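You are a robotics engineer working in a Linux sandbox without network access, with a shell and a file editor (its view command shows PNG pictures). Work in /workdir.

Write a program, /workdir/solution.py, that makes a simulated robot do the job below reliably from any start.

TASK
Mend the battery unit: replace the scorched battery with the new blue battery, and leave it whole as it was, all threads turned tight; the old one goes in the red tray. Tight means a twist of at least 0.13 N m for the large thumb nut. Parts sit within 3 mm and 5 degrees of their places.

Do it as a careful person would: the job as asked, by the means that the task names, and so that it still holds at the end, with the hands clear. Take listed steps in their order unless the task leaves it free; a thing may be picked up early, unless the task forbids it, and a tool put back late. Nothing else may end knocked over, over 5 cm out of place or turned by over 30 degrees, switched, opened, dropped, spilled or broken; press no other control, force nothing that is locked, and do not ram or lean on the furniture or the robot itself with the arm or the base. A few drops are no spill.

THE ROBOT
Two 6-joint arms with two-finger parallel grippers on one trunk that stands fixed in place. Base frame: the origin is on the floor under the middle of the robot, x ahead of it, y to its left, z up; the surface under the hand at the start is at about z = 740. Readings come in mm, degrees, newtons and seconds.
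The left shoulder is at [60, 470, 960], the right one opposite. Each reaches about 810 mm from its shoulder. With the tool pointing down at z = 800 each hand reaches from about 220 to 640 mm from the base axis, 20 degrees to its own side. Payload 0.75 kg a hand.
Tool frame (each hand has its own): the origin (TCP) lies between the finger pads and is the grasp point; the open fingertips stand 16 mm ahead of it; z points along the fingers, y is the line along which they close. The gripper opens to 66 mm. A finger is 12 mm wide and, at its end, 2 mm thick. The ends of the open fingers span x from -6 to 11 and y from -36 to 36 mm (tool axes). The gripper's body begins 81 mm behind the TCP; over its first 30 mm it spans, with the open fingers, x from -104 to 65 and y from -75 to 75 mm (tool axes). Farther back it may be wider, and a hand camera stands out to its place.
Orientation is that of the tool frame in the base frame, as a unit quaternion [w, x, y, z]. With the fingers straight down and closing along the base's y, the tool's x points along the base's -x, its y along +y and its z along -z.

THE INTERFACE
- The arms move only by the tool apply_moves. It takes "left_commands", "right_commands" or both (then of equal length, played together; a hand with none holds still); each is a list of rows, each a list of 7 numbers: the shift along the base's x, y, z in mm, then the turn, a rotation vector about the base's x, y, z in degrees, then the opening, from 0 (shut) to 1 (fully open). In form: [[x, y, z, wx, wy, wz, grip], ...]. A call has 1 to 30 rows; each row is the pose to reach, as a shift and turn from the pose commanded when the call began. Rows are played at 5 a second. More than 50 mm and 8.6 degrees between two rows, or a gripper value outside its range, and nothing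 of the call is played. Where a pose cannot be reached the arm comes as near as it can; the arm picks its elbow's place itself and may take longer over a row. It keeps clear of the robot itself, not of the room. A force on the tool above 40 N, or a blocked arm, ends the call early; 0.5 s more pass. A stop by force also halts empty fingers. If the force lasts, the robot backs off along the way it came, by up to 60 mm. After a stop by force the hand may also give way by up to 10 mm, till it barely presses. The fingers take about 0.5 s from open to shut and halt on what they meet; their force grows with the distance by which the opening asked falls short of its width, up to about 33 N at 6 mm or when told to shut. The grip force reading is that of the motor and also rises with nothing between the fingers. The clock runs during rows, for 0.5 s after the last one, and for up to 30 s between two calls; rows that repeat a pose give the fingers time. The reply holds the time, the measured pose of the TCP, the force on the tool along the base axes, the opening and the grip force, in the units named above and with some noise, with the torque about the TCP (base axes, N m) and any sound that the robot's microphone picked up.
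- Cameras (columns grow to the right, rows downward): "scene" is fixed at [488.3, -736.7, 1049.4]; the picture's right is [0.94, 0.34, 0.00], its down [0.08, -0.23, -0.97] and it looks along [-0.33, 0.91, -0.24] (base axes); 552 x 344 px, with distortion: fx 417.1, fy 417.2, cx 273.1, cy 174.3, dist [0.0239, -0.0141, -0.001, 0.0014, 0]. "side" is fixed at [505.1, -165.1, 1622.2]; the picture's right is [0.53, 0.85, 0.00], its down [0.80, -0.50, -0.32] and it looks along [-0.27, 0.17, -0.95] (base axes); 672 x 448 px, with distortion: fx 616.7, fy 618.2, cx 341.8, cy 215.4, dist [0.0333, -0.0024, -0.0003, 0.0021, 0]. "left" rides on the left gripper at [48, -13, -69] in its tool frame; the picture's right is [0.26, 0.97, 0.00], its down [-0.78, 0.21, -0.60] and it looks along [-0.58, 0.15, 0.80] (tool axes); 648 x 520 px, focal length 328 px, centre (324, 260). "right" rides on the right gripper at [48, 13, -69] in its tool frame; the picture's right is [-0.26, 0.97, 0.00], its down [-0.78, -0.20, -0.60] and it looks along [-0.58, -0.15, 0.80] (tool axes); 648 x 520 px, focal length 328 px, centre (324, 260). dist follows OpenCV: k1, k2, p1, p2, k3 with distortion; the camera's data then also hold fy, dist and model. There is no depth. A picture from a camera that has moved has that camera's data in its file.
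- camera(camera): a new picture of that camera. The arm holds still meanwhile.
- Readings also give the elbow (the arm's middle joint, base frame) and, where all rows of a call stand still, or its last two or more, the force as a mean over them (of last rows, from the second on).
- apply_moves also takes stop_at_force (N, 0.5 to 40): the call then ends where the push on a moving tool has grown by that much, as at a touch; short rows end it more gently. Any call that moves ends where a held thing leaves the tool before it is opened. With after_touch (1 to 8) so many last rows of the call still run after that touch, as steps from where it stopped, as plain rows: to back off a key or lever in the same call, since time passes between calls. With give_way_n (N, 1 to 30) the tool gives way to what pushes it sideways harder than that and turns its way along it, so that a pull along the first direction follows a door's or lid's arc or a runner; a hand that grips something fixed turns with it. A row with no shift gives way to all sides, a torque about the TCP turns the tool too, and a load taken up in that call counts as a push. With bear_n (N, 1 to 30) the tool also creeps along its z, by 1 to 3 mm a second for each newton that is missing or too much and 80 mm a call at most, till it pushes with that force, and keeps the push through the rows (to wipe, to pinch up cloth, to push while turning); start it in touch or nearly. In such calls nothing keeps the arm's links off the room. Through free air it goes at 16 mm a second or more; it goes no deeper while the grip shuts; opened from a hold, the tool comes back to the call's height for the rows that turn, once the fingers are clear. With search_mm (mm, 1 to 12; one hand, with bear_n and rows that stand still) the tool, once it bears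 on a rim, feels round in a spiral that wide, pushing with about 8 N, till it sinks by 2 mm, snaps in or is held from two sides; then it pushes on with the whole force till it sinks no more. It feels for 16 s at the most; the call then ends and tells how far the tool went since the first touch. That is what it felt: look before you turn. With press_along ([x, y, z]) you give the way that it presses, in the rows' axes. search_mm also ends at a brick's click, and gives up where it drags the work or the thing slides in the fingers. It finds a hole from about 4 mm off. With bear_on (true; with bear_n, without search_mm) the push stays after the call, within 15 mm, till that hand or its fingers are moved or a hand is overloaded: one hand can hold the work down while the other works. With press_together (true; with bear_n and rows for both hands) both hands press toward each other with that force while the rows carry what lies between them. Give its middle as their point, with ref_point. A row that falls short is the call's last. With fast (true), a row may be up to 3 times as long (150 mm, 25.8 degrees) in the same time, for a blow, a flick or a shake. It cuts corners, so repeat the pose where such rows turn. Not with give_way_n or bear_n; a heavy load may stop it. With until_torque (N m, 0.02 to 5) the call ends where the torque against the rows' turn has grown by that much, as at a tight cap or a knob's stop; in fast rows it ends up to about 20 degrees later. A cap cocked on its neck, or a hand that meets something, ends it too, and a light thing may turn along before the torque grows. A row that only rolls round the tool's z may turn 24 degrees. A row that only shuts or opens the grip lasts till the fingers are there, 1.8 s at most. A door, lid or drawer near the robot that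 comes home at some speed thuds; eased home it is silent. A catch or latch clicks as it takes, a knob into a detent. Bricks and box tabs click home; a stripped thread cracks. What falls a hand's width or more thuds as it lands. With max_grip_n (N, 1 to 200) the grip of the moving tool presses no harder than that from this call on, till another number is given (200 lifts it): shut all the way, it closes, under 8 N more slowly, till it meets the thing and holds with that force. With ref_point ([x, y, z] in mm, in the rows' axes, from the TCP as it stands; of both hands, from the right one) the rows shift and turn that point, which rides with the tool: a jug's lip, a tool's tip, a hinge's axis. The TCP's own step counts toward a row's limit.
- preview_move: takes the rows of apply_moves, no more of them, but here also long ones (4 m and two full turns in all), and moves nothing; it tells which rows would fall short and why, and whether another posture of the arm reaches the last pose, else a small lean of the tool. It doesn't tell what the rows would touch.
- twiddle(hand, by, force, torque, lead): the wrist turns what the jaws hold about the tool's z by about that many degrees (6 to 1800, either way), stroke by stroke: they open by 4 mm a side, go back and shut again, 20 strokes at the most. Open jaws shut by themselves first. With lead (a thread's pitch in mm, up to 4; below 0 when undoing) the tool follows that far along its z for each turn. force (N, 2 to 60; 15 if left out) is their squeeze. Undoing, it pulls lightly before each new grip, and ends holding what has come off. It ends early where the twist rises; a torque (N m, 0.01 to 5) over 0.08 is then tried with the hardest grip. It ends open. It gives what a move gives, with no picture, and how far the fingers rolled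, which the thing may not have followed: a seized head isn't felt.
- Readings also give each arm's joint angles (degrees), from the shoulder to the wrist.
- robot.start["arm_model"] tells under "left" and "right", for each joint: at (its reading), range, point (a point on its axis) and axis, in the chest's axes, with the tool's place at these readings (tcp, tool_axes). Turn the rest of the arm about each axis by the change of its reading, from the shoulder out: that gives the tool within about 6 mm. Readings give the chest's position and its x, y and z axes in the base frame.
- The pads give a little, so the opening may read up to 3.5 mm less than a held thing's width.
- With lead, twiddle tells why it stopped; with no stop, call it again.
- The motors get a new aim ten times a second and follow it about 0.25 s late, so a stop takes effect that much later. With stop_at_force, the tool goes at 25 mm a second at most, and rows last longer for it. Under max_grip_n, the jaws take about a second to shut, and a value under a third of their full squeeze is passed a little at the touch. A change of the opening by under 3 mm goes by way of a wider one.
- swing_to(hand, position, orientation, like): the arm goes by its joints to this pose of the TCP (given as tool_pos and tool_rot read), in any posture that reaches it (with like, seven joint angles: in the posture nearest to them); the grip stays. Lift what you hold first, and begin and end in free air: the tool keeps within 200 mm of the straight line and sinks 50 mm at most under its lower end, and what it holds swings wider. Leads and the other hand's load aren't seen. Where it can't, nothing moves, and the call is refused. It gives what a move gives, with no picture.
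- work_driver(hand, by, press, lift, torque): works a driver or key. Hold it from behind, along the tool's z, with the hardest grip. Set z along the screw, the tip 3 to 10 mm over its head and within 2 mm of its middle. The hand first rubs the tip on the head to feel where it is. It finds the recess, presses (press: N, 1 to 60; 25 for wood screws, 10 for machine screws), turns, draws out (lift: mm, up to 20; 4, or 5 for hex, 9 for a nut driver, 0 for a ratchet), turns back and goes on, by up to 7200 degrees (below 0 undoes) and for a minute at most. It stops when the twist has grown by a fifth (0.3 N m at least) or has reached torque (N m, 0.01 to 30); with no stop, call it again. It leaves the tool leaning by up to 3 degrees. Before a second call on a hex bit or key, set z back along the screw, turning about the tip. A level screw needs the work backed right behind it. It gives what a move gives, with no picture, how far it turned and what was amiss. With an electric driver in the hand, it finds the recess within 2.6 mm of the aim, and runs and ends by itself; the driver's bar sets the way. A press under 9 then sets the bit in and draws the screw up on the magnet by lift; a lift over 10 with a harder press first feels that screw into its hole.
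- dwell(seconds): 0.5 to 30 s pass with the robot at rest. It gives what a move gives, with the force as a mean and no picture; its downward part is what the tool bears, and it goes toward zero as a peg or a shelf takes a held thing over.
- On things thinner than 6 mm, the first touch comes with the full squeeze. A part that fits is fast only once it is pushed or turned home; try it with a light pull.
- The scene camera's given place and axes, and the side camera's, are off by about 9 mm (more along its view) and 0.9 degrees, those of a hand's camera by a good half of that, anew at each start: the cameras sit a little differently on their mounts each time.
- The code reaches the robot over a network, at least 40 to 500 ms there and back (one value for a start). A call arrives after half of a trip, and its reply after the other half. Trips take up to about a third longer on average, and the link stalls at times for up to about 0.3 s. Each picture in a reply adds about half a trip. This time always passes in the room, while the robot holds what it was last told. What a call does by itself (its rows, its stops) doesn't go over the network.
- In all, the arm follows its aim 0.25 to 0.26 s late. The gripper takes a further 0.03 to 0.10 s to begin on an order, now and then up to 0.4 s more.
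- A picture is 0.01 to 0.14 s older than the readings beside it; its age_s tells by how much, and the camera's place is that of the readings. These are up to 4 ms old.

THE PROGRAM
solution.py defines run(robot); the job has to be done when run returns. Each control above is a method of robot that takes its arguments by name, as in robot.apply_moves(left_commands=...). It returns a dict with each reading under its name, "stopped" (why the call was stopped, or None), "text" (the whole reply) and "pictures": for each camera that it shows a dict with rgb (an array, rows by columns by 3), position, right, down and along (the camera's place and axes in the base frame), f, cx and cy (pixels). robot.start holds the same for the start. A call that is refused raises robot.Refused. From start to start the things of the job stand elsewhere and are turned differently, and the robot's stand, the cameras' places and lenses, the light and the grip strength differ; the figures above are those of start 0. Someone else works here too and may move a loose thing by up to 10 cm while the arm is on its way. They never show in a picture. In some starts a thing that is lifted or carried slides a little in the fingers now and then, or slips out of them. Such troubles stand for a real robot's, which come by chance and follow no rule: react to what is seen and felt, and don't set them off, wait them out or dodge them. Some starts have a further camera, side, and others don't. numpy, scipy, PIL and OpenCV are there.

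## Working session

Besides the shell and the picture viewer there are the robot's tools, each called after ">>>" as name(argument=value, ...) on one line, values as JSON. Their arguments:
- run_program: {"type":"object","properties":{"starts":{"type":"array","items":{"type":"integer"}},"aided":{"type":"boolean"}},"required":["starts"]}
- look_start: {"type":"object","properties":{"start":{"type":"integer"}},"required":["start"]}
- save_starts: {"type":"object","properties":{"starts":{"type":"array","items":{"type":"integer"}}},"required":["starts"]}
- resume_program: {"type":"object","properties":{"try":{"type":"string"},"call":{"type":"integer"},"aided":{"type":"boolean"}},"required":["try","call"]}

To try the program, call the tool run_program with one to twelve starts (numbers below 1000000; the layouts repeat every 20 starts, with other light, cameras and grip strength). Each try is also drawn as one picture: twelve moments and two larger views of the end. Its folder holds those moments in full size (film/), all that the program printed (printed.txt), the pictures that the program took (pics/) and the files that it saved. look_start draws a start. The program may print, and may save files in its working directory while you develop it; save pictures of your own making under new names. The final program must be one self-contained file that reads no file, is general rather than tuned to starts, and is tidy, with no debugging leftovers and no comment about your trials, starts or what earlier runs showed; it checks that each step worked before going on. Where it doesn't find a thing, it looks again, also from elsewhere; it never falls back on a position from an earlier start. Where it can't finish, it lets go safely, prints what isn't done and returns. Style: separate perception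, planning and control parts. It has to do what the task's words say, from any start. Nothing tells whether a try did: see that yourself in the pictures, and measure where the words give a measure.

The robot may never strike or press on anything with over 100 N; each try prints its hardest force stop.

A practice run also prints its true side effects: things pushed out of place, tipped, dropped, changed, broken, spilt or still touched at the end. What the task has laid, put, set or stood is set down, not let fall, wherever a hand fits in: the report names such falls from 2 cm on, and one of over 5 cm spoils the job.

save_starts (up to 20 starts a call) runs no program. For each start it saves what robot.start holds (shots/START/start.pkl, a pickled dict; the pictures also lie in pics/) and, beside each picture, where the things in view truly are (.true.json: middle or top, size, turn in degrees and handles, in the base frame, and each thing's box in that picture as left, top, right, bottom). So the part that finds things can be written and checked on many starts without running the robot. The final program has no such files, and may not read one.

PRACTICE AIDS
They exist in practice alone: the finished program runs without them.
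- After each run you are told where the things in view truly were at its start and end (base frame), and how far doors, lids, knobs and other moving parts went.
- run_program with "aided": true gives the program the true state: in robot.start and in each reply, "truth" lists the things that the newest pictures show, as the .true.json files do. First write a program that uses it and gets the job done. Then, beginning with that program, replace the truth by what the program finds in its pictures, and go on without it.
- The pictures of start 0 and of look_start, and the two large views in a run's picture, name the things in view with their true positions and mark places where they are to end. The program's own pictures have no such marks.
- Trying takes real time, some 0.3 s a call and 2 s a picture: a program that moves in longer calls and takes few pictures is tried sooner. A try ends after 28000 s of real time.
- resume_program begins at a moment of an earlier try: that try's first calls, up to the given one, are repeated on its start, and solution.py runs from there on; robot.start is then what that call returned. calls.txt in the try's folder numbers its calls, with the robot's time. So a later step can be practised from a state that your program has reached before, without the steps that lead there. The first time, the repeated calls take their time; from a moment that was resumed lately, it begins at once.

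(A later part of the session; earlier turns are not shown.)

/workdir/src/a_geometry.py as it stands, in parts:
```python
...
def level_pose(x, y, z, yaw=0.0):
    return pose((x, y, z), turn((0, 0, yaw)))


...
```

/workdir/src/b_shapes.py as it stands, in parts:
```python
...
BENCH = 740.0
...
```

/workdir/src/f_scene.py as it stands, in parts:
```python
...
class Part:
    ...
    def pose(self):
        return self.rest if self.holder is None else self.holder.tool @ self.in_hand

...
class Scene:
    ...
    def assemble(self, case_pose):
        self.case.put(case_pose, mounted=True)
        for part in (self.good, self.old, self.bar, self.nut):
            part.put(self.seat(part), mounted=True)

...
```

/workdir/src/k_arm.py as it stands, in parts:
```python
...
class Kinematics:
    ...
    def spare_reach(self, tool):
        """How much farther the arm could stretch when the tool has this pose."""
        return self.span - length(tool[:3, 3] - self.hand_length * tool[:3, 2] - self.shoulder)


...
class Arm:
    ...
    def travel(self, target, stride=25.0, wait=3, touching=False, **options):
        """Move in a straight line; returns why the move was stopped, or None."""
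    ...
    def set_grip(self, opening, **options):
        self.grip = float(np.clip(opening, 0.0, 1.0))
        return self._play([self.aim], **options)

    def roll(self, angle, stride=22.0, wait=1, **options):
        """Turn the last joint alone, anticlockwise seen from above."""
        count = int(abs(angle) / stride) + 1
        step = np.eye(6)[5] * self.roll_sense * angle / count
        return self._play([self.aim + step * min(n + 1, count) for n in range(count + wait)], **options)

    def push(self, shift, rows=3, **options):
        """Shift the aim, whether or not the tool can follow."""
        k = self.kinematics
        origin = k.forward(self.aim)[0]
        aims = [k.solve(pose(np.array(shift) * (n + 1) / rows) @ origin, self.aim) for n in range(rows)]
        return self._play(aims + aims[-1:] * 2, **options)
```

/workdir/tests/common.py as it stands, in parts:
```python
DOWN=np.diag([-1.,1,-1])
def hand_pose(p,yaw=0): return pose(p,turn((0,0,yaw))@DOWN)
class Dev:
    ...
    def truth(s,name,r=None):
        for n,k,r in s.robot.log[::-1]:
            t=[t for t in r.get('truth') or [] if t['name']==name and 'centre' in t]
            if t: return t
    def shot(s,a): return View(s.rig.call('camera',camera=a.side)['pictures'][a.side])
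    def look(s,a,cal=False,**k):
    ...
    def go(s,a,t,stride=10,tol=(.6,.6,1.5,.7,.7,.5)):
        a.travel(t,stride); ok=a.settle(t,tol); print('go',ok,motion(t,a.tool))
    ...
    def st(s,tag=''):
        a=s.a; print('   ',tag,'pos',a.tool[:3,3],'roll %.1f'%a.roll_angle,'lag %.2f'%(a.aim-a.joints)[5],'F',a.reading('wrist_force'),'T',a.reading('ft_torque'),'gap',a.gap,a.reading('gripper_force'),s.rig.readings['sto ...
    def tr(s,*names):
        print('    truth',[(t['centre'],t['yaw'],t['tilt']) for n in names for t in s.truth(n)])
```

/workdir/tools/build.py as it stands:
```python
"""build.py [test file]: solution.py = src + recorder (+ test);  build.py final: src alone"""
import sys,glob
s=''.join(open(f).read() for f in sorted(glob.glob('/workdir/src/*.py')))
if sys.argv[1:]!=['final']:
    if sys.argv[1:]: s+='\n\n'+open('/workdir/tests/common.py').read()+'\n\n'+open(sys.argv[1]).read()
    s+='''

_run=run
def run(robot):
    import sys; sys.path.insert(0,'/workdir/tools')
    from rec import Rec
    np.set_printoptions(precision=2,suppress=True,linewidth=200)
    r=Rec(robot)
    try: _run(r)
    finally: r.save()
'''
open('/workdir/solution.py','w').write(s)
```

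```bash
cd /workdir; for s in 0 5; do cut -c1-200 runs/012_start$s/printed.txt; done
```

```text
mount [-3.55 -1.19  1.7  -0.19  0.11  0.21] 0.9895833333333334 95
look 0.96 459 err [-1.04 -0.81 -0.74  0.06 -0.21 -2.77] tool-case [-20.74  -1.51 160.96] case [415.  10.] 0.0
look 0.95 375 err [-1.04 -0.81 -1.21  0.02 -0.33 -2.77] tool-case [ 0.41 -1.54 81.09] case [414.95   9.33] 0.1
    down pos [414.86   9.59 799.29] roll 54.7 lag 0.22 F [-10.9, 12.5, 10.1] T [0.21, -0.02, 0.0] gap 44.6 1.4  
    shut 8 pos [417.96  11.29 799.19] roll 54.8 lag 0.12 F [-3.7, 4.8, 10.7] T [0.44, 0.12, -0.02] gap 27.6 6.3  
     pos [417.96  10.89 799.19] roll 53.3 lag -0.38 F [7.7, -9.6, 12.6] T [0.62, 0.29, 0.05] gap 27.0 5.0  
     pos [417.86   9.39 799.19] roll 50.9 lag 0.02 F [-12.4, 16.4, 9.4] T [0.04, -0.16, -0.03] gap 23.9 7.1  
     pos [417.66   9.19 799.19] roll 49.4 lag -0.48 F [-3.2, 4.0, 10.6] T [0.26, 0.03, 0.08] gap 23.6 5.6  
     pos [417.66   8.89 799.19] roll 47.3 lag -0.38 F [-7.8, 10.1, 8.8] T [-0.04, -0.13, 0.1] gap 23.6 4.5  
     pos [416.36   8.79 799.19] roll 41.5 lag -0.58 F [-8.6, 10.9, 8.9] T [0.01, -0.16, 0.08] gap 23.0 9.1  
     pos [415.56   8.79 799.29] roll 35.7 lag -0.78 F [-5.5, 5.8, 11.0] T [-0.11, 0.04, 0.15] gap 22.2 6.4  
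     pos [415.16   8.89 799.29] roll 29.8 lag -0.88 F [-15.3, 18.7, 10.1] T [-0.1, -0.23, 0.11] gap 21.9 4.8  
     pos [415.16   8.79 799.19] roll 23.9 lag -0.98 F [2.0, -3.8, 12.0] T [0.39, 0.37, 0.17] gap 21.9 5.8  
    truth [([415.0, 10.0, 789.0], -98.0, 0), ([415.0, 10.0, 765.0], -90.0, 0)]
    open pos [413.86   7.59 799.39] roll 23.8 lag -0.88 F [2.7, -3.2, -0.7] T [0.04, 0.15, 0.03] gap 43.9 0.0  
look 0.91 325 err [-1.04 -0.81 -0.95  0.05 -0.48 -2.77] tool-case [-1.15  1.96 73.95] case [415.01   9.33] 0.1
    down pos [415.26   9.19 799.45] roll 55.0 lag -0.22 F [-6.8, 9.0, 10.4] T [0.58, 0.18, 0.0] gap 44.5 1.8  
    shut 15 pos [417.96   9.29 799.35] roll 54.8 lag -0.02 F [-5.4, 7.7, 10.9] T [-0.13, 0.07, 0.01] gap 23.2 12.4  
     pos [417.86   9.19 799.35] roll 53.6 lag -0.82 F [-12.4, 15.6, 9.9] T [-0.01, -0.19, 0.12] gap 23.0 15.6  
     pos [417.86   8.99 799.35] roll 51.8 lag -1.02 F [-11.6, 14.8, 10.7] T [0.04, -0.2, 0.16] gap 23.0 15.8  
     pos [417.86   8.89 799.35] roll 49.8 lag -1.02 F [-12.7, 15.3, 9.6] T [0.06, -0.15, 0.12] gap 23.0 16.0  
     pos [417.86   8.79 799.35] roll 47.8 lag -1.02 F [-12.8, 15.9, 8.9] T [0.01, -0.2, 0.1] gap 23.0 16.0  
     pos [417.76   8.59 799.45] roll 41.9 lag -1.12 F [-13.1, 16.9, 9.8] T [-0.02, -0.16, 0.17] gap 23.0 15.1  
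     pos [417.76   8.19 799.35] roll 35.7 lag -0.92 F [7.1, -8.4, 12.7] T [0.61, 0.18, 0.11] gap 23.0 15.9  
     pos [417.56   7.69 799.35] roll 30.1 lag -1.32 F [-1.6, 2.0, 9.6] T [0.43, 0.1, 0.16] gap 23.0 15.9  
     pos [417.36   7.39 799.35] roll 24.0 lag -1.22 F [0.3, -2.5, 11.3] T [0.32, 0.08, 0.17] gap 23.0 15.6  
    truth [([415.0, 10.0, 789.0], -129.0, 0), ([415.0, 10.0, 765.0], -90.0, 0)]
    open pos [416.26   6.19 799.65] roll 23.8 lag -1.02 F [0.3, -2.3, 0.2] T [0.01, 0.1, 0.03] gap 43.9 0.1  
look 0.9 321 err [-1.04 -0.81 -1.03 -0.08 -0.62 -2.77] tool-case [ 0.09  1.87 72.57] case [415.17   9.21] 0.1
    down pos [416.56   9.99 799.07] roll 54.7 lag 0.13 F [-15.5, 18.7, 14.3] T [-0.12, -0.16, -0.05] gap 43.9 0.6  
    shut 25 pos [418.06   9.19 799.37] roll 54.6 lag 0.23 F [5.7, -7.8, 15.0] T [0.5, 0.24, -0.09] gap 23.0 22.2  
     pos [418.06   9.09 799.37] roll 53.7 lag -0.87 F [5.2, -7.3, 15.3] T [0.51, 0.22, 0.09] gap 22.8 22.8  
     pos [417.86   8.99 799.37] roll 51.8 lag -0.97 F [4.7, -6.8, 15.6] T [0.62, 0.26, 0.14] gap 22.8 21.1  
     pos [417.66   8.89 799.37] roll 49.6 lag -0.77 F [-0.6, -0.9, 14.4] T [0.34, 0.05, 0.12] gap 22.6 22.0  
     pos [417.16   8.79 799.47] roll 48.0 lag -1.17 F [4.8, -6.6, 16.2] T [0.41, 0.47, 0.16] gap 22.6 21.6  
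     pos [415.96   8.79 799.17] roll 41.4 lag -0.57 F [4.9, -7.4, 14.0] T [0.42, 0.41, 0.15] gap 22.0 19.9  
     pos [415.46   8.79 799.17] roll 35.6 lag -0.77 F [-15.1, 18.8, 13.8] T [-0.09, -0.15, 0.12] gap 21.5 25.8  
     pos [415.46   8.59 799.27] roll 30.2 lag -1.37 F [-14.7, 17.7, 13.4] T [-0.02, 0.02, 0.24] gap 21.3 25.6  
     pos [415.46   8.49 799.27] roll 24.3 lag -1.47 F [-11.9, 13.1, 12.2] T [-0.07, 0.05, 0.22] gap 21.3 25.9  
    truth [([415.0, 10.0, 789.0], -145.0, 0), ([415.0, 10.0, 765.0], -90.0, 0)]
    open pos [414.46   7.39 799.57] roll 24.2 lag -1.37 F [0.8, -1.4, -0.6] T [0.03, 0.16, 0.03] gap 44.3 0.0  
look 0.87 309 err [-1.04 -0.81 -1.1   0.08 -0.62 -2.77] tool-case [ 0.12  1.12 74.6 ] case [415.24   9.17] 0.2
    down pos [416.46   9.19 799.  ] roll 54.9 lag -0.27 F [-3.9, 6.1, 18.9] T [0.7, 0.3, 0.02] gap 44.8 1.8  
    shut 200 pos [417.86   9.09 799.2 ] roll 54.8 lag -0.17 F [3.4, -3.8, 18.9] T [0.6, 0.3, 0.04] gap 22.4 33.4  
     pos [417.96   8.99 799.2 ] roll 53.8 lag -1.17 F [-14.8, 17.3, 17.2] T [-0.05, -0.07, 0.15] gap 22.4 33.4  
     pos [417.96   8.99 799.1 ] roll 51.8 lag -1.17 F [3.2, -5.1, 18.5] T [0.7, 0.25, 0.16] gap 22.4 33.4  
     pos [417.96   8.89 799.2 ] roll 50.1 lag -1.47 F [-13.1, 17.1, 15.5] T [0.14, -0.08, 0.21] gap 22.4 33.1  
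     pos [417.96   8.79 799.2 ] roll 48.0 lag -1.37 F [-6.6, 8.2, 16.1] T [0.24, -0.02, 0.19] gap 22.2 33.5  
     pos [417.76   8.59 799.2 ] roll 42.2 lag -1.57 F [-2.9, 2.4, 15.7] T [0.62, 0.3, 0.25] gap 22.2 32.8  
     pos [417.26   7.89 799.1 ] roll 36.3 lag -1.67 F [-1.1, 1.3, 16.8] T [0.36, 0.16, 0.24] gap 22.2 32.9  
     pos [417.16   7.59 799.  ] roll 30.2 lag -1.57 F [-12.8, 15.2, 16.6] T [0.01, -0.08, 0.26] gap 22.2 33.2  
     pos [417.06   7.39 799.1 ] roll 24.2 lag -1.57 F [-12.4, 14.5, 14.8] T [-0.03, -0.07, 0.25] gap 22.2 33.0  
    truth [([415.0, 10.0, 789.0], -177.0, 0), ([415.0, 10.0, 765.0], -90.0, 0)]
    open pos [415.96   6.19 799.8 ] roll 24.2 lag -1.57 F [5.0, -6.7, 1.4] T [0.04, 0.17, 0.04] gap 44.3 0.1  
look 0.85 331 err [-1.04 -0.81 -1.17  0.05 -0.68 -2.77] tool-case [-0.4   1.82 72.03] case [415.75   8.77] -0.0
    down pos [416.76   8.69 798.93] roll 55.0 lag -0.15 F [-8.5, 10.3, 17.6] T [0.58, 0.24, 0.01] gap 45.4 3.4  
    shut pos [417.76   8.49 799.33] roll 55.2 lag 0.00 F [3.0, -2.3, -0.8] T [-0.3, -0.1, -0.01] gap 29.1 0.1 stopped in row 1 (left hand): the force on the tool passed its limit at 40 N (the readings
     pos [417.26   9.29 799.33] roll 55.8 lag 1.40 F [-2.4, 2.8, 1.0] T [-0.36, -0.13, -0.18] gap 22.8 33.3  
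     pos [416.86   9.39 799.43] roll 58.2 lag 1.00 F [-9.5, 12.3, 0.4] T [-0.34, -0.14, -0.17] gap 22.8 33.2  
     pos [417.16   9.39 799.23] roll 59.9 lag 1.30 F [10.8, -13.9, 2.4] T [0.27, 0.26, -0.2] gap 22.8 32.8  
     pos [416.86   9.59 799.13] roll 62.9 lag 0.30 F [-2.2, 3.6, -1.1] T [-0.43, -0.16, 0.01] gap 22.8 32.9  
     pos [415.86   9.69 799.43] roll 71.1 lag 0.10 F [11.7, -15.7, 3.2] T [0.25, 0.24, 0.0] gap 22.2 32.7  
     pos [417.16  10.59 799.33] roll 79.1 lag 0.10 F [7.0, -9.3, 2.0] T [0.18, 0.13, 0.02] gap 21.5 33.3  
     pos [416.36  10.29 799.53] roll 86.9 lag 0.30 F [-4.2, 5.7, -0.6] T [0.01, 0.09, -0.09] gap 21.3 33.2  
     pos [416.26  10.49 799.53] roll 95.0 lag 0.20 F [-9.1, 11.9, -1.5] T [-0.11, -0.07, -0.1] gap 21.3 33.3  
     pos [416.16  10.49 799.63] roll 102.7 lag 0.50 F [-14.2, 18.6, 0.6] T [-0.44, -0.26, -0.07] gap 21.3 32.8  
     pos [416.06  10.59 799.63] roll 111.0 lag 0.20 F [-1.8, 2.3, 2.0] T [-0.33, 0.05, -0.07] gap 21.3 32.7  
     pos [415.66  10.79 799.53] roll 118.9 lag 0.30 F [-14.7, 18.4, -0.6] T [-0.15, -0.15, -0.1] gap 21.3 33.4  
     pos [415.56  10.89 799.53] roll 126.9 lag 0.30 F [-5.2, 6.0, 0.5] T [-0.27, 0.13, -0.06] gap 21.3 32.9  
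    truth [([416.0, 10.0, 789.0], -131.0, 0), ([416.0, 10.0, 765.0], -90.0, 0)]
mount [-1.98  4.    0.35  0.14 -0.01  0.08] 1.0 96
look 0.95 435 err [ 1.07 -2.98  1.05  2.19 -3.34 -4.02] tool-case [-18.93  -2.48 162.85] case [315.  10.] 0.0
look 0.91 327 err [ 1.07 -2.98 -0.49  1.89 -3.13 -4.02] tool-case [-0.19 -0.94 75.81] case [316.86   9.05] 0.9
    down pos [316.27  10.12 799.51] roll 61.7 lag -0.08 F [0.8, 2.2, 5.2] T [0.22, 0.18, -0.02] gap 44.1 0.5  
    shut 15 pos [316.67   9.72 799.51] roll 61.9 lag -0.28 F [2.5, -2.6, 5.3] T [0.2, 0.18, -0.02] gap 23.4 12.1  
     pos [316.67   9.62 799.51] roll 60.6 lag -0.98 F [-0.8, 0.3, 5.3] T [-0.05, 0.02, 0.07] gap 23.0 16.2  
     pos [316.67   9.62 799.51] roll 58.4 lag -0.78 F [-3.0, 6.3, 4.6] T [-0.18, 0.0, 0.14] gap 23.0 16.1  
     pos [316.67   9.62 799.51] roll 56.5 lag -0.88 F [-3.7, 8.6, 3.7] T [-0.3, -0.16, 0.08] gap 23.0 15.9  
     pos [316.67   9.62 799.51] roll 54.5 lag -0.88 F [-4.1, 7.7, 3.6] T [-0.3, -0.1, 0.07] gap 23.0 16.0  
     pos [316.67   9.32 799.61] roll 48.1 lag -0.48 F [1.2, -0.4, 5.8] T [0.21, 0.17, 0.08] gap 23.0 15.8  
     pos [316.57   9.32 799.61] roll 42.3 lag -0.68 F [-4.4, 9.3, 3.6] T [-0.32, -0.13, 0.11] gap 23.0 15.7  
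     pos [316.67   9.22 799.51] roll 36.3 lag -0.68 F [-0.4, 2.2, 4.5] T [-0.29, -0.11, 0.08] gap 23.0 16.3  
     pos [316.67   9.12 799.51] roll 30.6 lag -0.98 F [-1.7, 2.4, 6.0] T [-0.13, 0.01, 0.05] gap 23.0 16.2  
    truth [([315.0, 10.0, 789.0], -121.0, 0), ([315.0, 10.0, 765.0], -90.0, 0)]
    open pos [313.87   7.52 799.51] roll 29.6 lag 0.02 F [-3.6, 4.4, 4.1] T [-0.08, -0.05, 0.02] gap 44.1 0.1  
look 0.92 333 err [ 1.07 -2.98  0.02  1.85 -3.08 -4.02] tool-case [-1.07 -0.28 77.02] case [316.94   9.5 ] 1.0
    down pos [317.17   9.72 799.82] roll 62.1 lag -0.04 F [-6.5, 12.9, 5.1] T [-0.22, -0.09, 0.05] gap 44.1 0.1  
    shut 25 pos [317.17   9.12 800.12] roll 62.1 lag -0.04 F [-6.3, 11.0, 6.8] T [-0.22, 0.0, 0.04] gap 22.2 22.4  
     pos [317.47   9.12 800.12] roll 60.0 lag 0.06 F [-4.3, 6.2, 5.2] T [0.25, -0.01, -0.07] gap 22.2 21.5  
     pos [317.67   9.02 800.12] roll 58.4 lag -0.34 F [-2.9, 3.9, 5.5] T [0.09, 0.07, 0.07] gap 21.8 21.8  
     pos [318.07   9.12 799.92] roll 56.5 lag -0.44 F [-2.7, 4.3, 6.5] T [0.12, 0.19, 0.07] gap 21.8 20.7  
     pos [317.97   9.12 799.82] roll 54.6 lag -0.54 F [-4.3, 6.2, 8.4] T [-0.13, -0.05, 0.09] gap 21.4 20.0  
     pos [317.87   8.92 799.82] roll 48.7 lag -0.64 F [-2.5, 2.9, 6.5] T [0.05, 0.13, 0.05] gap 21.4 20.3  
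     pos [317.87   8.82 799.82] roll 42.6 lag -0.54 F [-3.9, 6.5, 6.1] T [-0.1, -0.03, 0.12] gap 21.4 19.6  
     pos [317.77   8.72 799.82] roll 36.7 lag -0.64 F [-3.2, 3.1, 6.2] T [0.18, 0.2, 0.09] gap 21.4 20.0  
     pos [317.37   8.42 799.92] roll 30.6 lag -0.54 F [-5.6, 8.1, 4.8] T [-0.3, -0.15, 0.12] gap 21.4 20.0  
    truth [([315.0, 10.0, 789.0], -145.0, 0), ([315.0, 10.0, 765.0], -90.0, 0)]
    open pos [321.97  11.42 800.12] roll 29.5 lag 0.56 F [0.0, 3.7, 5.7] T [0.21, 0.24, -0.05] gap 44.1 0.0  
look 0.91 306 err [ 1.07 -2.98  0.12  1.84 -3.   -4.02] tool-case [ 0.67  0.96 75.82] case [316.9    8.85] 1.0
    down pos [316.57   6.32 800.22] roll 62.4 lag 0.00 F [0.2, 1.4, 6.5] T [0.36, 0.16, -0.01] gap 49.1 4.0 stopped in row 11 (left hand): the force on the tool passed its limit at 40 N (the readings 
    shut 200 pos [317.77   8.62 800.02] roll 62.4 lag 0.00 F [1.2, -0.7, 2.3] T [0.04, 0.25, 0.0] gap 22.2 32.8  
     pos [317.77   8.62 800.02] roll 60.8 lag -0.40 F [0.9, -1.5, 1.4] T [0.42, -0.05, 0.01] gap 22.2 32.5  
     pos [317.77   8.52 800.02] roll 58.5 lag -0.10 F [0.5, -1.4, 1.7] T [0.38, -0.08, 0.01] gap 22.2 33.0  
     pos [317.77   8.52 800.02] roll 56.8 lag -0.40 F [-0.7, 1.4, -0.3] T [-0.2, 0.08, 0.13] gap 22.2 33.1  
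     pos [317.77   8.42 800.12] roll 54.5 lag -0.10 F [0.1, -1.6, -0.6] T [0.31, -0.13, 0.02] gap 22.2 33.0  
     pos [317.77   8.32 800.12] roll 48.2 lag 0.20 F [-3.2, 5.1, -0.1] T [0.06, -0.25, 0.02] gap 22.2 32.3  
     pos [317.67   8.22 800.12] roll 42.2 lag 0.20 F [1.6, -2.1, -0.2] T [0.15, 0.04, -0.01] gap 22.2 32.9  
     pos [317.67   8.12 800.12] roll 36.6 lag -0.20 F [-3.8, 6.0, -0.4] T [-0.3, 0.0, 0.13] gap 22.2 32.7  
     pos [317.47   8.02 800.12] roll 30.2 lag 0.20 F [-4.3, 6.1, -0.2] T [-0.09, -0.34, 0.08] gap 22.2 32.4  
    truth [([315.0, 9.0, 789.0], -179.0, 0), ([315.0, 9.0, 765.0], -90.0, 0)]
    open pos [316.07   6.62 800.22] roll 30.0 lag 0.40 F [1.1, -4.0, 0.9] T [0.17, 0.24, 0.03] gap 44.5 0.1  
look 0.92 322 err [ 1.07 -2.98 -0.16  2.13 -3.11 -4.02] tool-case [ 2.61 -3.29 82.74] case [317.16   8.8 ] 0.9
    down pos [318.17   6.02 799.74] roll 61.8 lag 0.08 F [-7.6, 12.8, 11.3] T [0.07, 0.03, 0.05] gap 44.9 2.4  
    shut pos [319.37   8.72 800.04] roll 61.7 lag 0.18 F [-6.3, 12.3, 11.7] T [0.05, -0.1, -0.03] gap 22.6 32.6  
     pos [319.47   8.82 799.94] roll 62.8 lag 1.08 F [-5.5, 10.8, 13.2] T [0.23, 0.12, -0.17] gap 22.6 32.2  
     pos [319.77   8.82 799.84] roll 64.7 lag 1.18 F [-2.5, 6.4, 14.4] T [0.46, 0.13, -0.25] gap 22.6 33.5  
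     pos [319.87   8.92 799.64] roll 67.1 lag 0.78 F [-4.1, 8.1, 14.7] T [0.25, 0.03, -0.13] gap 22.6 32.7  
     pos [320.27   8.52 799.74] roll 69.1 lag 0.78 F [-4.1, 10.1, 14.1] T [0.18, -0.1, -0.2] gap 22.6 32.9  
     pos [320.07   9.02 799.64] roll 77.2 lag 0.68 F [-9.1, 16.3, 13.6] T [-0.17, 0.03, -0.06] gap 22.6 33.0  
     pos [320.17   9.52 799.44] roll 85.3 lag 0.58 F [-1.7, 5.6, 16.7] T [0.54, 0.26, -0.18] gap 22.6 32.7  
     pos [319.97   9.82 799.44] roll 93.1 lag 0.78 F [-5.9, 12.2, 15.9] T [-0.05, 0.24, -0.15] gap 22.6 32.8  
     pos [319.47  10.32 799.44] roll 101.3 lag 0.58 F [-5.7, 11.9, 15.2] T [0.01, 0.23, -0.16] gap 22.6 33.0  
     pos [319.17  10.62 799.44] roll 109.0 lag 0.88 F [-7.8, 16.4, 17.2] T [0.05, 0.03, -0.26] gap 22.6 33.0  
     pos [318.97  10.82 799.64] roll 117.1 lag 0.78 F [-10.2, 19.6, 14.9] T [-0.13, -0.06, -0.23] gap 22.6 33.0  
     pos [318.57  10.92 799.64] roll 125.0 lag 0.88 F [-12.5, 22.2, 15.7] T [-0.22, 0.09, -0.19] gap 22.6 33.3  
     pos [318.07  10.92 799.44] roll 133.2 lag 0.68 F [-5.9, 13.0, 17.5] T [0.15, 0.16, -0.3] gap 22.6 32.7  
    truth [([316.0, 9.0, 789.0], -112.0, 0), ([316.0, 9.0, 765.0], -90.0, 0)]
```

```bash
cd /workdir; cat > tests/t4.py <<'E'
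def run(robot):
    d=Dev(robot); sc=d.scene
    c=d.truth('battery unit case')[0]['centre']; sc.assemble(level_pose(c[0],c[1],BENCH))
    n=sc.nut.pose[:3,3]
    h=max(d.A,key=lambda h:d.A[h].kinematics.spare_reach(pose(n,DOWN))); a=d.a=d.A[h]; o=d.A['left' if h=='right' else 'right']
    o.travel(hand_pose((330,330*(1 if h=='right' else -1),1000)))
    a.travel(hand_pose(n+(-20,0,110))); d.look(a,True,leeway=(10,10,10,4,4,4),reaches=(24,16,12,8,6,4,3,2))
    a.grip=44/66; a.travel(hand_pose(n+(0,0,25))); d.look(a); n=sc.nut.pose[:3,3]
    def where():
        d.shot(a); d.tr('large thumb nut','battery unit case')
    d.go(a,hand_pose(n+(0,0,14.5)),4,(.8,.8,1.2,1,1,1)); d.st('down')
    a.set_grip(0,max_grip_n=200); d.st('shut')
    if c[0]==415: a.push((0,0,-8)); d.st('push')
    for k in range(22):
        a.roll(-10,wait=3); d.st(str(d.rig.readings.get(h+'_mean force')))
        if k%4==3: where()
    where()
    a.push((0,0,16)); d.st('pull'); where()
    a.push((0,0,8)); d.st('pull'); where()
    a.push((0,0,8)); d.st('pull'); where()
E
python3 tools/build.py tests/t4.py
```

```text
(no output)
```

>>> run_program(starts=[0,5], aided=true)

```text
start 0: the program ran to its end; ended at 58 s after 42 calls; force stops 0; side effects: none; picture: runs/013_start0/film.png
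truly, at the start (base frame, mm): blue battery middle [415.0, 44.0, 763.0], turned -90.0 degrees; blue battery middle [423.0, 148.0, 749.0], turned -24.0 degrees; yellow clamp bar middle [415.0, 10.0, 778.0], turned -90.0 degrees; large thumb nut middle [415.0, 10.0, 789.0], turned -90.0 degrees; scorched battery middle [415.0, -24.0, 763.0], turned -90.0 degrees; red tray top [347.0, -196.0, 744.0], turned -94.0 degrees; battery unit case middle [415.0, 10.0, 765.0], turned -90.0 degrees; insulating tape middle [545.0, 90.0, 749.0], turned -90.0 degrees; small screw middle [599.0, 179.0, 756.0], turned 70.0 degrees; small screw middle [611.0, 222.0, 756.0], turned -24.0 degrees; steel parts dish middle [620.0, 200.0, 761.0], turned -90.0 degrees; small screw middle [631.0, 190.0, 756.0], turned 23.0 degrees; red tray middle [347.0, -196.0, 753.0], turned -94.0 degrees; tester's TEST key middle [574.0, 357.0, 764.0], slid to -0.0 (shut 0.0, open 2.0); cell tester's contact clip middle [565.0, 383.0, 770.0], turned to -0.0 degrees (shut 0.0, open 100.0); cell tester middle [595.0, 380.0, 754.0], turned -96.0 degrees
truly, at the end (base frame, mm): blue battery middle [420.0, 44.0, 763.0], turned -91.0 degrees; blue battery middle [423.0, 148.0, 749.0], turned -24.0 degrees; yellow clamp bar middle [419.0, 10.0, 778.0], turned -91.0 degrees; large thumb nut middle [419.0, 10.0, 789.0], turned -137.0 degrees; scorched battery middle [419.0, -24.0, 763.0], turned -91.0 degrees; red tray top [347.0, -196.0, 744.0], turned -94.0 degrees; battery unit case middle [419.0, 10.0, 765.0], turned -91.0 degrees; insulating tape middle [545.0, 90.0, 749.0], turned -90.0 degrees; red tray middle [347.0, -196.0, 753.0], turned -94.0 degrees; parts bin middle [640.0, -50.0, 802.0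], turned -90.0 degrees; small screw middle [599.0, 179.0, 756.0], turned 70.0 degrees; red lead middle [365.0, -410.0, 743.0]; red plug middle [451.0, -360.0, 746.0], turned -90.0 degrees; steel parts dish middle [620.0, 200.0, 761.0], turned -90.0 degrees; small screw middle [631.0, 190.0, 756.0], turned 23.0 degrees; pencil middle [635.0, -195.0, 744.0], turned 8.0 degrees
truly, parts that move: tester's TEST key slides from 0 (shut) to 2 (open) mm: -0 at the start, -0 to -0 on the way, -0 at the end; cell tester's contact clip turns from 0 (shut) to 100 (open) degrees: -0 at the start, -0 to -0 on the way, -0 at the end
12.2, 14.5, 5.9] T [-0.23, -0.1, 0.17] gap 22.6 33.1  
    [-14.36, 16.26, 5.44] pos [411.32   4.4  801.02] roll -65.4 lag 0.43 F [-13.9, 16.2, 6.1] T [-0.27, -0.1, -0.07] gap 21.7 33.0  
    truth [([415.0, 10.0, 789.0], -149.0, 0), ([415.0, 10.0, 765.0], -90.0, 0)]
    [0.25, -4.03, 8.77] pos [410.22   4.   800.42] roll -73.1 lag -1.87 F [-0.2, -3.8, 9.7] T [0.23, 0.01, 0.31] gap 21.3 33.2  
    [-3.62, 0.07, 8.6] pos [408.62   3.7  800.32] roll -82.6 lag -2.37 F [0.0, -1.7, 9.3] T [0.05, 0.14, 0.47] gap 21.9 33.1  
    [-7.74, 4.69, 7.57] pos [401.12  -0.1  799.42] roll -94.1 lag -0.87 F [-9.2, 5.6, 7.2] T [0.0, -0.02, 0.11] gap 14.6 33.1  
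    [-14.07, 11.63, 4.96] pos [399.32  -2.   799.62] roll -104.3 lag 0.00 F [3.9, -4.9, 3.1] T [-0.24, -0.11, 0.06] gap 0.0 26.0 stopped in row 4 (left hand): the held thing left the tool; the commanded pose is now the measured one 
    truth [([419.0, 10.0, 789.0], -137.0, 0), ([419.0, 10.0, 765.0], -91.0, 0)]
    [-10.05, 13.28, -0.04] pos [398.62  -2.2  800.62] roll -114.2 lag -0.10 F [-11.3, 14.5, 0.3] T [-0.3, -0.15, 0.03] gap 0.0 26.2  
    [-10.88, 14.45, -0.1] pos [398.22  -2.4  801.22] roll -124.4 lag 0.10 F [-11.4, 15.0, -1.0] T [-0.17, -0.27, 0.0] gap 0.0 26.1  
    [-4.56, 5.61, 0.46] pos [397.72  -2.8  802.22] roll -134.3 lag 0.00 F [-2.7, 4.7, 0.6] T [-0.04, -0.16, 0.02] gap 0.0 26.1  
    [-4.67, 6.44, 0.48] pos [397.62  -2.9  801.82] roll -144.5 lag 0.20 F [-5.8, 5.9, 0.6] T [-0.06, -0.2, -0.04] gap 0.0 25.7  
    truth [([419.0, 10.0, 789.0], -137.0, 0), ([419.0, 10.0, 765.0], -91.0, 0)]
    [-12.45, 16.54, 1.23] pos [398.72  -3.7  803.72] roll -154.6 lag 0.30 F [-13.0, 17.9, 0.4] T [-0.13, -0.26, 0.0] gap 0.0 26.1  
    [-13.29, 17.68, 0.69] pos [398.32  -2.9  803.72] roll -164.3 lag 0.00 F [-12.5, 16.8, -0.5] T [-0.22, -0.27, 0.0] gap 0.0 25.6  
    truth [([419.0, 10.0, 789.0], -137.0, 0), ([419.0, 10.0, 765.0], -91.0, 0)]
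    pull pos [397.12  -1.   809.22] roll -164.6 lag 0.33 F [-4.1, 6.4, -3.6] T [-0.25, -0.13, 0.04] gap 0.0 25.8  
    truth [([419.0, 10.0, 789.0], -137.0, 0), ([419.0, 10.0, 765.0], -91.0, 0)]
    pull pos [397.32  -1.1  813.62] roll -164.6 lag 0.34 F [0.8, 0.1, -4.2] T [-0.23, -0.05, -0.06] gap 0.0 25.2  
    truth [([419.0, 10.0, 789.0], -137.0, 0), ([419.0, 10.0, 765.0], -91.0, 0)]
    pull pos [397.52  -0.9  819.92] roll -164.6 lag 0.36 F [0.2, -0.7, -4.8] T [-0.25, -0.09, 0.04] gap 0.0 25.3  
    truth [([419.0, 10.0, 789.0], -137.0, 0), ([419.0, 10.0, 765.0], -91.0, 0)]

start 5: the program ran to its end; ended at 64 s after 42 calls; force stops 0; side effects: none; picture: runs/013_start5/film.png
truly, at the start (base frame, mm): blue battery middle [315.0, 44.0, 763.0], turned -90.0 degrees; blue battery middle [306.0, 151.0, 749.0], turned 166.0 degrees; yellow clamp bar middle [315.0, 10.0, 778.0], turned -90.0 degrees; large thumb nut middle [315.0, 10.0, 789.0], turned -90.0 degrees; scorched battery middle [315.0, -24.0, 763.0], turned -90.0 degrees; red tray top [301.0, -187.0, 744.0], turned -92.0 degrees; red tray middle [301.0, -187.0, 753.0], turned -92.0 degrees; small screw middle [499.0, 179.0, 756.0], turned 70.0 degrees; insulating tape middle [445.0, 90.0, 749.0], turned -90.0 degrees; small screw middle [511.0, 222.0, 756.0], turned -24.0 degrees; steel parts dish middle [520.0, 200.0, 761.0], turned -90.0 degrees; battery unit case middle [315.0, 10.0, 765.0], turned -90.0 degrees; small screw middle [531.0, 190.0, 756.0], turned 23.0 degrees; tester's TEST key middle [474.0, 357.0, 764.0], slid to -0.0 (shut 0.0, open 2.0); cell tester's contact clip middle [465.0, 383.0, 770.0], turned to -0.0 degrees (shut 0.0, open 100.0); parts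 bin middle [540.0, -50.0, 802.0], turned -90.0 degrees
truly, at the end (base frame, mm): blue battery middle [309.0, 52.0, 763.0], turned -90.0 degrees; blue battery middle [306.0, 151.0, 749.0], turned 166.0 degrees; yellow clamp bar middle [309.0, 18.0, 778.0], turned -90.0 degrees; large thumb nut middle [309.0, 18.0, 789.0], turned -163.0 degrees; scorched battery middle [309.0, -16.0, 763.0], turned -90.0 degrees; red tray top [301.0, -187.0, 744.0], turned -92.0 degrees; battery unit case middle [309.0, 18.0, 765.0], turned -90.0 degrees; insulating tape middle [445.0, 90.0, 749.0], turned -90.0 degrees; red tray middle [301.0, -187.0, 753.0], turned -92.0 degrees; parts bin middle [540.0, -50.0, 802.0], turned -90.0 degrees; red plug middle [351.0, -360.0, 746.0], turned -90.0 degrees; steel parts dish middle [520.0, 200.0, 761.0], turned -90.0 degrees; red lead middle [265.0, -410.0, 743.0]; used adapter board middle [595.0, -35.0, 748.0], turned -104.0 degrees; red plug middle [351.0, -460.0, 746.0], turned -90.0 degrees; pencil middle [535.0, -195.0, 744.0], turned 8.0 degrees
truly, parts that move: tester's TEST key slides from 0 (shut) to 2 (open) mm: -0 at the start, -0 to -0 on the way, -0 at the end; cell tester's contact clip turns from 0 (shut) to 100 (open) degrees: -0 at the start, -0 to -0 on the way, -0 at the end
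roll -45.8 lag -2.59 F [-3.9, 4.0, 5.3] T [0.11, -0.33, 0.5] gap 22.2 32.8  
    [-4.99, 9.12, 6.08] pos [319.16  13.75 802.53] roll -57.7 lag -0.69 F [-7.5, 13.4, 6.3] T [-0.18, -0.33, 0.15] gap 21.1 32.9  
    truth [([315.0, 10.0, 789.0], -154.0, 0), ([315.0, 10.0, 765.0], -90.0, 0)]
    [2.58, -1.76, 9.83] pos [320.56  14.75 802.43] roll -67.1 lag -1.29 F [3.0, -3.3, 9.1] T [0.39, 0.12, 0.17] gap 20.7 33.1  
    [-0.05, 0.72, 6.74] pos [321.86  14.75 802.63] roll -74.9 lag -3.49 F [1.4, 0.3, 7.4] T [0.52, 0.16, 0.48] gap 20.3 32.7  
    [-0.28, 2.79, 2.26] pos [324.06  13.85 802.53] roll -88.2 lag -0.19 F [0.4, 2.0, 3.2] T [0.23, 0.0, 0.02] gap 17.9 33.2  
    [-0.06, 2.66, 1.39] pos [325.46  13.75 802.33] roll -97.5 lag -0.89 F [-0.8, 4.1, 1.4] T [0.05, -0.11, 0.13] gap 16.4 33.1  
    truth [([314.0, 11.0, 789.0], -164.0, 0), ([314.0, 11.0, 765.0], -91.0, 0)]
    [1.59, -0.25, 2.64] pos [326.06  13.35 802.43] roll -106.2 lag -2.19 F [2.4, -1.8, 2.5] T [0.28, 0.01, 0.3] gap 15.2 32.5  
    [3.31, -1.94, 0.39] pos [326.76  12.75 802.63] roll -118.7 lag 0.31 F [1.6, -0.6, -0.6] T [-0.13, -0.28, -0.03] gap 8.2 32.7  
    [3.28, -2.28, 1.1] pos [325.16  10.65 803.23] roll -128.0 lag 0.00 F [1.5, -3.7, 0.8] T [0.14, 0.2, 0.03] gap 0.0 26.0 stopped in row 4 (left hand): the held thing left the tool; the commanded pose is now the measured one 
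    [-2.85, 4.89, -0.22] pos [324.76  10.15 803.33] roll -138.0 lag 0.00 F [-3.1, 6.7, -0.1] T [-0.19, -0.25, -0.04] gap 0.0 25.8  
    truth [([309.0, 18.0, 789.0], -163.0, 0), ([309.0, 18.0, 765.0], -90.0, 0)]
    [-4.05, 6.4, -0.19] pos [324.46  10.05 804.03] roll -148.2 lag 0.20 F [-4.1, 4.7, -0.2] T [-0.19, -0.2, -0.03] gap 0.0 25.3  
    [-5.9, 9.31, 0.51] pos [324.16   9.85 805.43] roll -158.4 lag 0.40 F [-4.9, 9.6, 0.1] T [-0.17, -0.26, 0.02] gap 0.0 26.1  
    truth [([309.0, 18.0, 789.0], -163.0, 0), ([309.0, 18.0, 765.0], -90.0, 0)]
    pull pos [323.76  13.55 808.53] roll -158.4 lag 0.54 F [1.0, -1.5, -5.7] T [-0.19, -0.18, 0.01] gap 0.0 26.1  
    truth [([309.0, 18.0, 789.0], -163.0, 0), ([309.0, 18.0, 765.0], -90.0, 0)]
    pull pos [323.76  14.75 813.83] roll -158.4 lag 0.61 F [1.3, -1.8, -6.1] T [-0.21, -0.14, -0.01] gap 0.0 25.3  
    truth [([309.0, 18.0, 789.0], -163.0, 0), ([309.0, 18.0, 765.0], -90.0, 0)]
    pull pos [323.66  14.55 822.83] roll -158.4 lag 0.68 F [0.9, -2.2, -6.7] T [-0.24, -0.17, 0.02] gap 0.0 25.2  
    truth [([309.0, 18.0, 789.0], -163.0, 0), ([309.0, 18.0, 765.0], -90.0, 0)]
```

```bash
cd /workdir; for s in 0 5; do cut -c1-200 runs/013_start$s/printed.txt | head -24; done
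```

```text
mount [-3.54 -1.19  1.69 -0.2   0.1   0.21] 0.9895833333333334 95
look 0.96 454 err [-1.08 -0.9  -0.77  0.19 -0.17 -2.76] tool-case [-20.78  -1.1  160.93] case [415.  10.] 0.0
look 0.95 358 err [-1.08 -0.9  -0.98 -0.05 -0.31 -2.76] tool-case [ 0.64 -0.76 79.72] case [414.77   9.56] -0.0
go True [ 0.54  0.24  0.22  0.05 -0.17  0.11]
    down pos [415.32   9.8  803.72] roll 55.0 lag 0.03 F [-13.0, 16.0, 0.5] T [-0.29, -0.12, 0.04] gap 44.1 0.0  
    shut pos [415.32   9.6  803.72] roll 55.0 lag 0.03 F [-9.7, 11.8, 1.4] T [-0.31, -0.12, 0.0] gap 22.8 32.9  
    push pos [415.42   9.5  803.72] roll 55.0 lag 0.03 F [-5.7, 7.4, 10.0] T [0.2, 0.29, -0.03] gap 22.8 32.8  
    [-14.78, 18.43, 10.87] pos [415.62   9.   803.92] roll 46.1 lag -1.07 F [-16.1, 21.1, 11.5] T [-0.2, -0.12, 0.13] gap 22.8 32.3  
    [-4.47, 5.74, 10.47] pos [416.02   8.7  803.92] roll 36.1 lag -1.07 F [-5.0, 6.3, 10.3] T [0.19, 0.28, 0.1] gap 22.8 32.6  
    [6.02, -7.79, 10.88] pos [417.32   7.8  803.02] roll 24.8 lag 0.23 F [8.4, -10.6, 12.1] T [0.26, 0.32, -0.06] gap 22.2 33.3  
    [2.21, -3.75, 6.66] pos [417.02   7.3  802.72] roll 15.7 lag -0.67 F [2.3, -4.6, 5.9] T [0.35, 0.06, 0.1] gap 21.3 32.7  
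    truth [([415.0, 10.0, 789.0], -107.0, 0), ([415.0, 10.0, 765.0], -90.0, 0)]
    [4.57, -7.55, 8.6] pos [416.72   6.9  802.42] roll 6.1 lag -1.07 F [-0.9, -1.4, 6.9] T [0.2, -0.1, 0.18] gap 21.3 32.9  
    [4.52, -7.39, 7.88] pos [416.22   6.5  802.32] roll -3.3 lag -1.67 F [4.8, -7.3, 8.8] T [0.29, 0.22, 0.26] gap 21.3 33.6  
    [1.34, -3.87, 7.77] pos [415.72   5.9  802.42] roll -12.9 lag -2.07 F [4.5, -9.0, 9.3] T [0.33, 0.3, 0.31] gap 21.5 32.8  
    [6.38, -10.93, 8.37] pos [415.02   5.6  802.52] roll -22.3 lag -2.67 F [6.0, -10.6, 9.4] T [0.32, 0.23, 0.42] gap 21.5 32.9  
    truth [([415.0, 10.0, 789.0], -142.0, 0), ([415.0, 10.0, 765.0], -90.0, 0)]
    [-3.76, 2.32, 6.61] pos [414.32   5.5  802.32] roll -32.6 lag -2.37 F [-2.1, 0.5, 6.9] T [0.18, 0.18, 0.4] gap 21.9 33.3  
    [-6.45, 6.39, 5.92] pos [413.72   4.9  802.12] roll -43.2 lag -1.77 F [-6.9, 5.2, 6.6] T [-0.1, -0.02, 0.36] gap 22.6 33.2  
    [-12.94, 14.66, 5.23] pos [412.52   4.7  801.52] roll -54.2 lag -0.77 F [-12.2, 14.5, 5.9] T [-0.23, -0.1, 0.17] gap 22.6 33.1  
    [-14.36, 16.26, 5.44] pos [411.32   4.4  801.02] roll -65.4 lag 0.43 F [-13.9, 16.2, 6.1] T [-0.27, -0.1, -0.07] gap 21.7 33.0  
    truth [([415.0, 10.0, 789.0], -149.0, 0), ([415.0, 10.0, 765.0], -90.0, 0)]
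    [0.25, -4.03, 8.77] pos [410.22   4.   800.42] roll -73.1 lag -1.87 F [-0.2, -3.8, 9.7] T [0.23, 0.01, 0.31] gap 21.3 33.2  
    [-3.62, 0.07, 8.6] pos [408.62   3.7  800.32] roll -82.6 lag -2.37 F [0.0, -1.7, 9.3] T [0.05, 0.14, 0.47] gap 21.9 33.1  
mount [-1.99  3.99  0.35  0.14 -0.01  0.08] 1.0 96
look 0.96 440 err [ 1.06 -2.95  1.07  2.18 -3.34 -4.03] tool-case [-18.94  -2.45 162.87] case [315.  10.] 0.0
look 0.92 344 err [ 1.06 -2.95 -0.47  1.83 -3.11 -4.03] tool-case [-0.61 -1.07 76.13] case [316.87   9.02] 0.9
go True [-0.41  0.73 -0.37 -0.3  -0.01  0.04]
    down pos [316.46   9.75 803.13] roll 61.6 lag 0.01 F [1.5, -1.7, 3.0] T [0.18, 0.15, 0.03] gap 44.1 0.1  
    shut pos [316.36   9.75 802.93] roll 61.6 lag 0.01 F [-5.6, 7.0, 3.5] T [-0.36, -0.15, 0.04] gap 22.6 33.1  
    [0.73, -2.98, 5.88] pos [316.46   9.65 802.93] roll 52.6 lag -0.99 F [2.4, -4.3, 6.9] T [0.33, 0.21, 0.17] gap 22.6 33.0  
    [-4.63, 7.18, 1.72] pos [316.36   9.65 802.93] roll 42.7 lag -1.09 F [-5.9, 8.4, 1.8] T [-0.37, -0.19, 0.13] gap 22.6 32.9  
    [-2.64, 3.15, 3.81] pos [316.36   9.55 802.83] roll 32.7 lag -1.09 F [-3.0, 3.5, 4.0] T [-0.01, -0.07, 0.23] gap 22.6 32.7  
    [-2.46, 2.89, 3.29] pos [316.66   9.25 802.73] roll 21.9 lag -0.29 F [-3.5, 5.0, 3.2] T [-0.19, -0.11, 0.07] gap 22.2 33.3  
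    truth [([315.0, 10.0, 789.0], -117.0, 0), ([315.0, 10.0, 765.0], -90.0, 0)]
    [-4.77, 7.11, 3.39] pos [316.06   9.65 802.63] roll 12.8 lag -1.19 F [-3.4, 6.6, 3.7] T [-0.29, -0.07, 0.18] gap 21.1 32.7  
    [1.32, -3.47, 4.29] pos [316.06   9.55 802.63] roll 3.6 lag -1.99 F [1.6, -4.0, 4.8] T [0.21, 0.18, 0.23] gap 21.1 33.0  
    [-4.08, 4.54, 3.08] pos [316.06   9.55 802.63] roll -6.4 lag -1.99 F [-5.4, 8.3, 2.9] T [-0.27, -0.26, 0.38] gap 21.4 32.7  
    [-3.86, 4.61, 3.95] pos [315.96   9.65 802.63] roll -15.9 lag -2.49 F [-4.7, 5.4, 3.6] T [-0.19, -0.31, 0.47] gap 21.4 32.8  
    truth [([315.0, 10.0, 789.0], -142.0, 0), ([315.0, 10.0, 765.0], -90.0, 0)]
    [-4.16, 4.2, 5.23] pos [316.06   9.75 802.83] roll -25.7 lag -2.69 F [-5.2, 6.4, 5.3] T [-0.23, -0.26, 0.48] gap 21.8 32.8  
    [-5.5, 8.06, 6.61] pos [316.16  11.75 802.83] roll -36.1 lag -2.29 F [-6.4, 8.7, 6.5] T [-0.18, -0.07, 0.37] gap 22.2 33.1  
    [-3.48, 4.47, 6.23] pos [317.46  12.65 802.73] roll -45.8 lag -2.59 F [-3.9, 4.0, 5.3] T [0.11, -0.33, 0.5] gap 22.2 32.8  
    [-4.99, 9.12, 6.08] pos [319.16  13.75 802.53] roll -57.7 lag -0.69 F [-7.5, 13.4, 6.3] T [-0.18, -0.33, 0.15] gap 21.1 32.9  
    truth [([315.0, 10.0, 789.0], -154.0, 0), ([315.0, 10.0, 765.0], -90.0, 0)]
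    [2.58, -1.76, 9.83] pos [320.56  14.75 802.43] roll -67.1 lag -1.29 F [3.0, -3.3, 9.1] T [0.39, 0.12, 0.17] gap 20.7 33.1  
    [-0.05, 0.72, 6.74] pos [321.86  14.75 802.63] roll -74.9 lag -3.49 F [1.4, 0.3, 7.4] T [0.52, 0.16, 0.48] gap 20.3 32.7  
    [-0.28, 2.79, 2.26] pos [324.06  13.85 802.53] roll -88.2 lag -0.19 F [0.4, 2.0, 3.2] T [0.23, 0.0, 0.02] gap 17.9 33.2  
```

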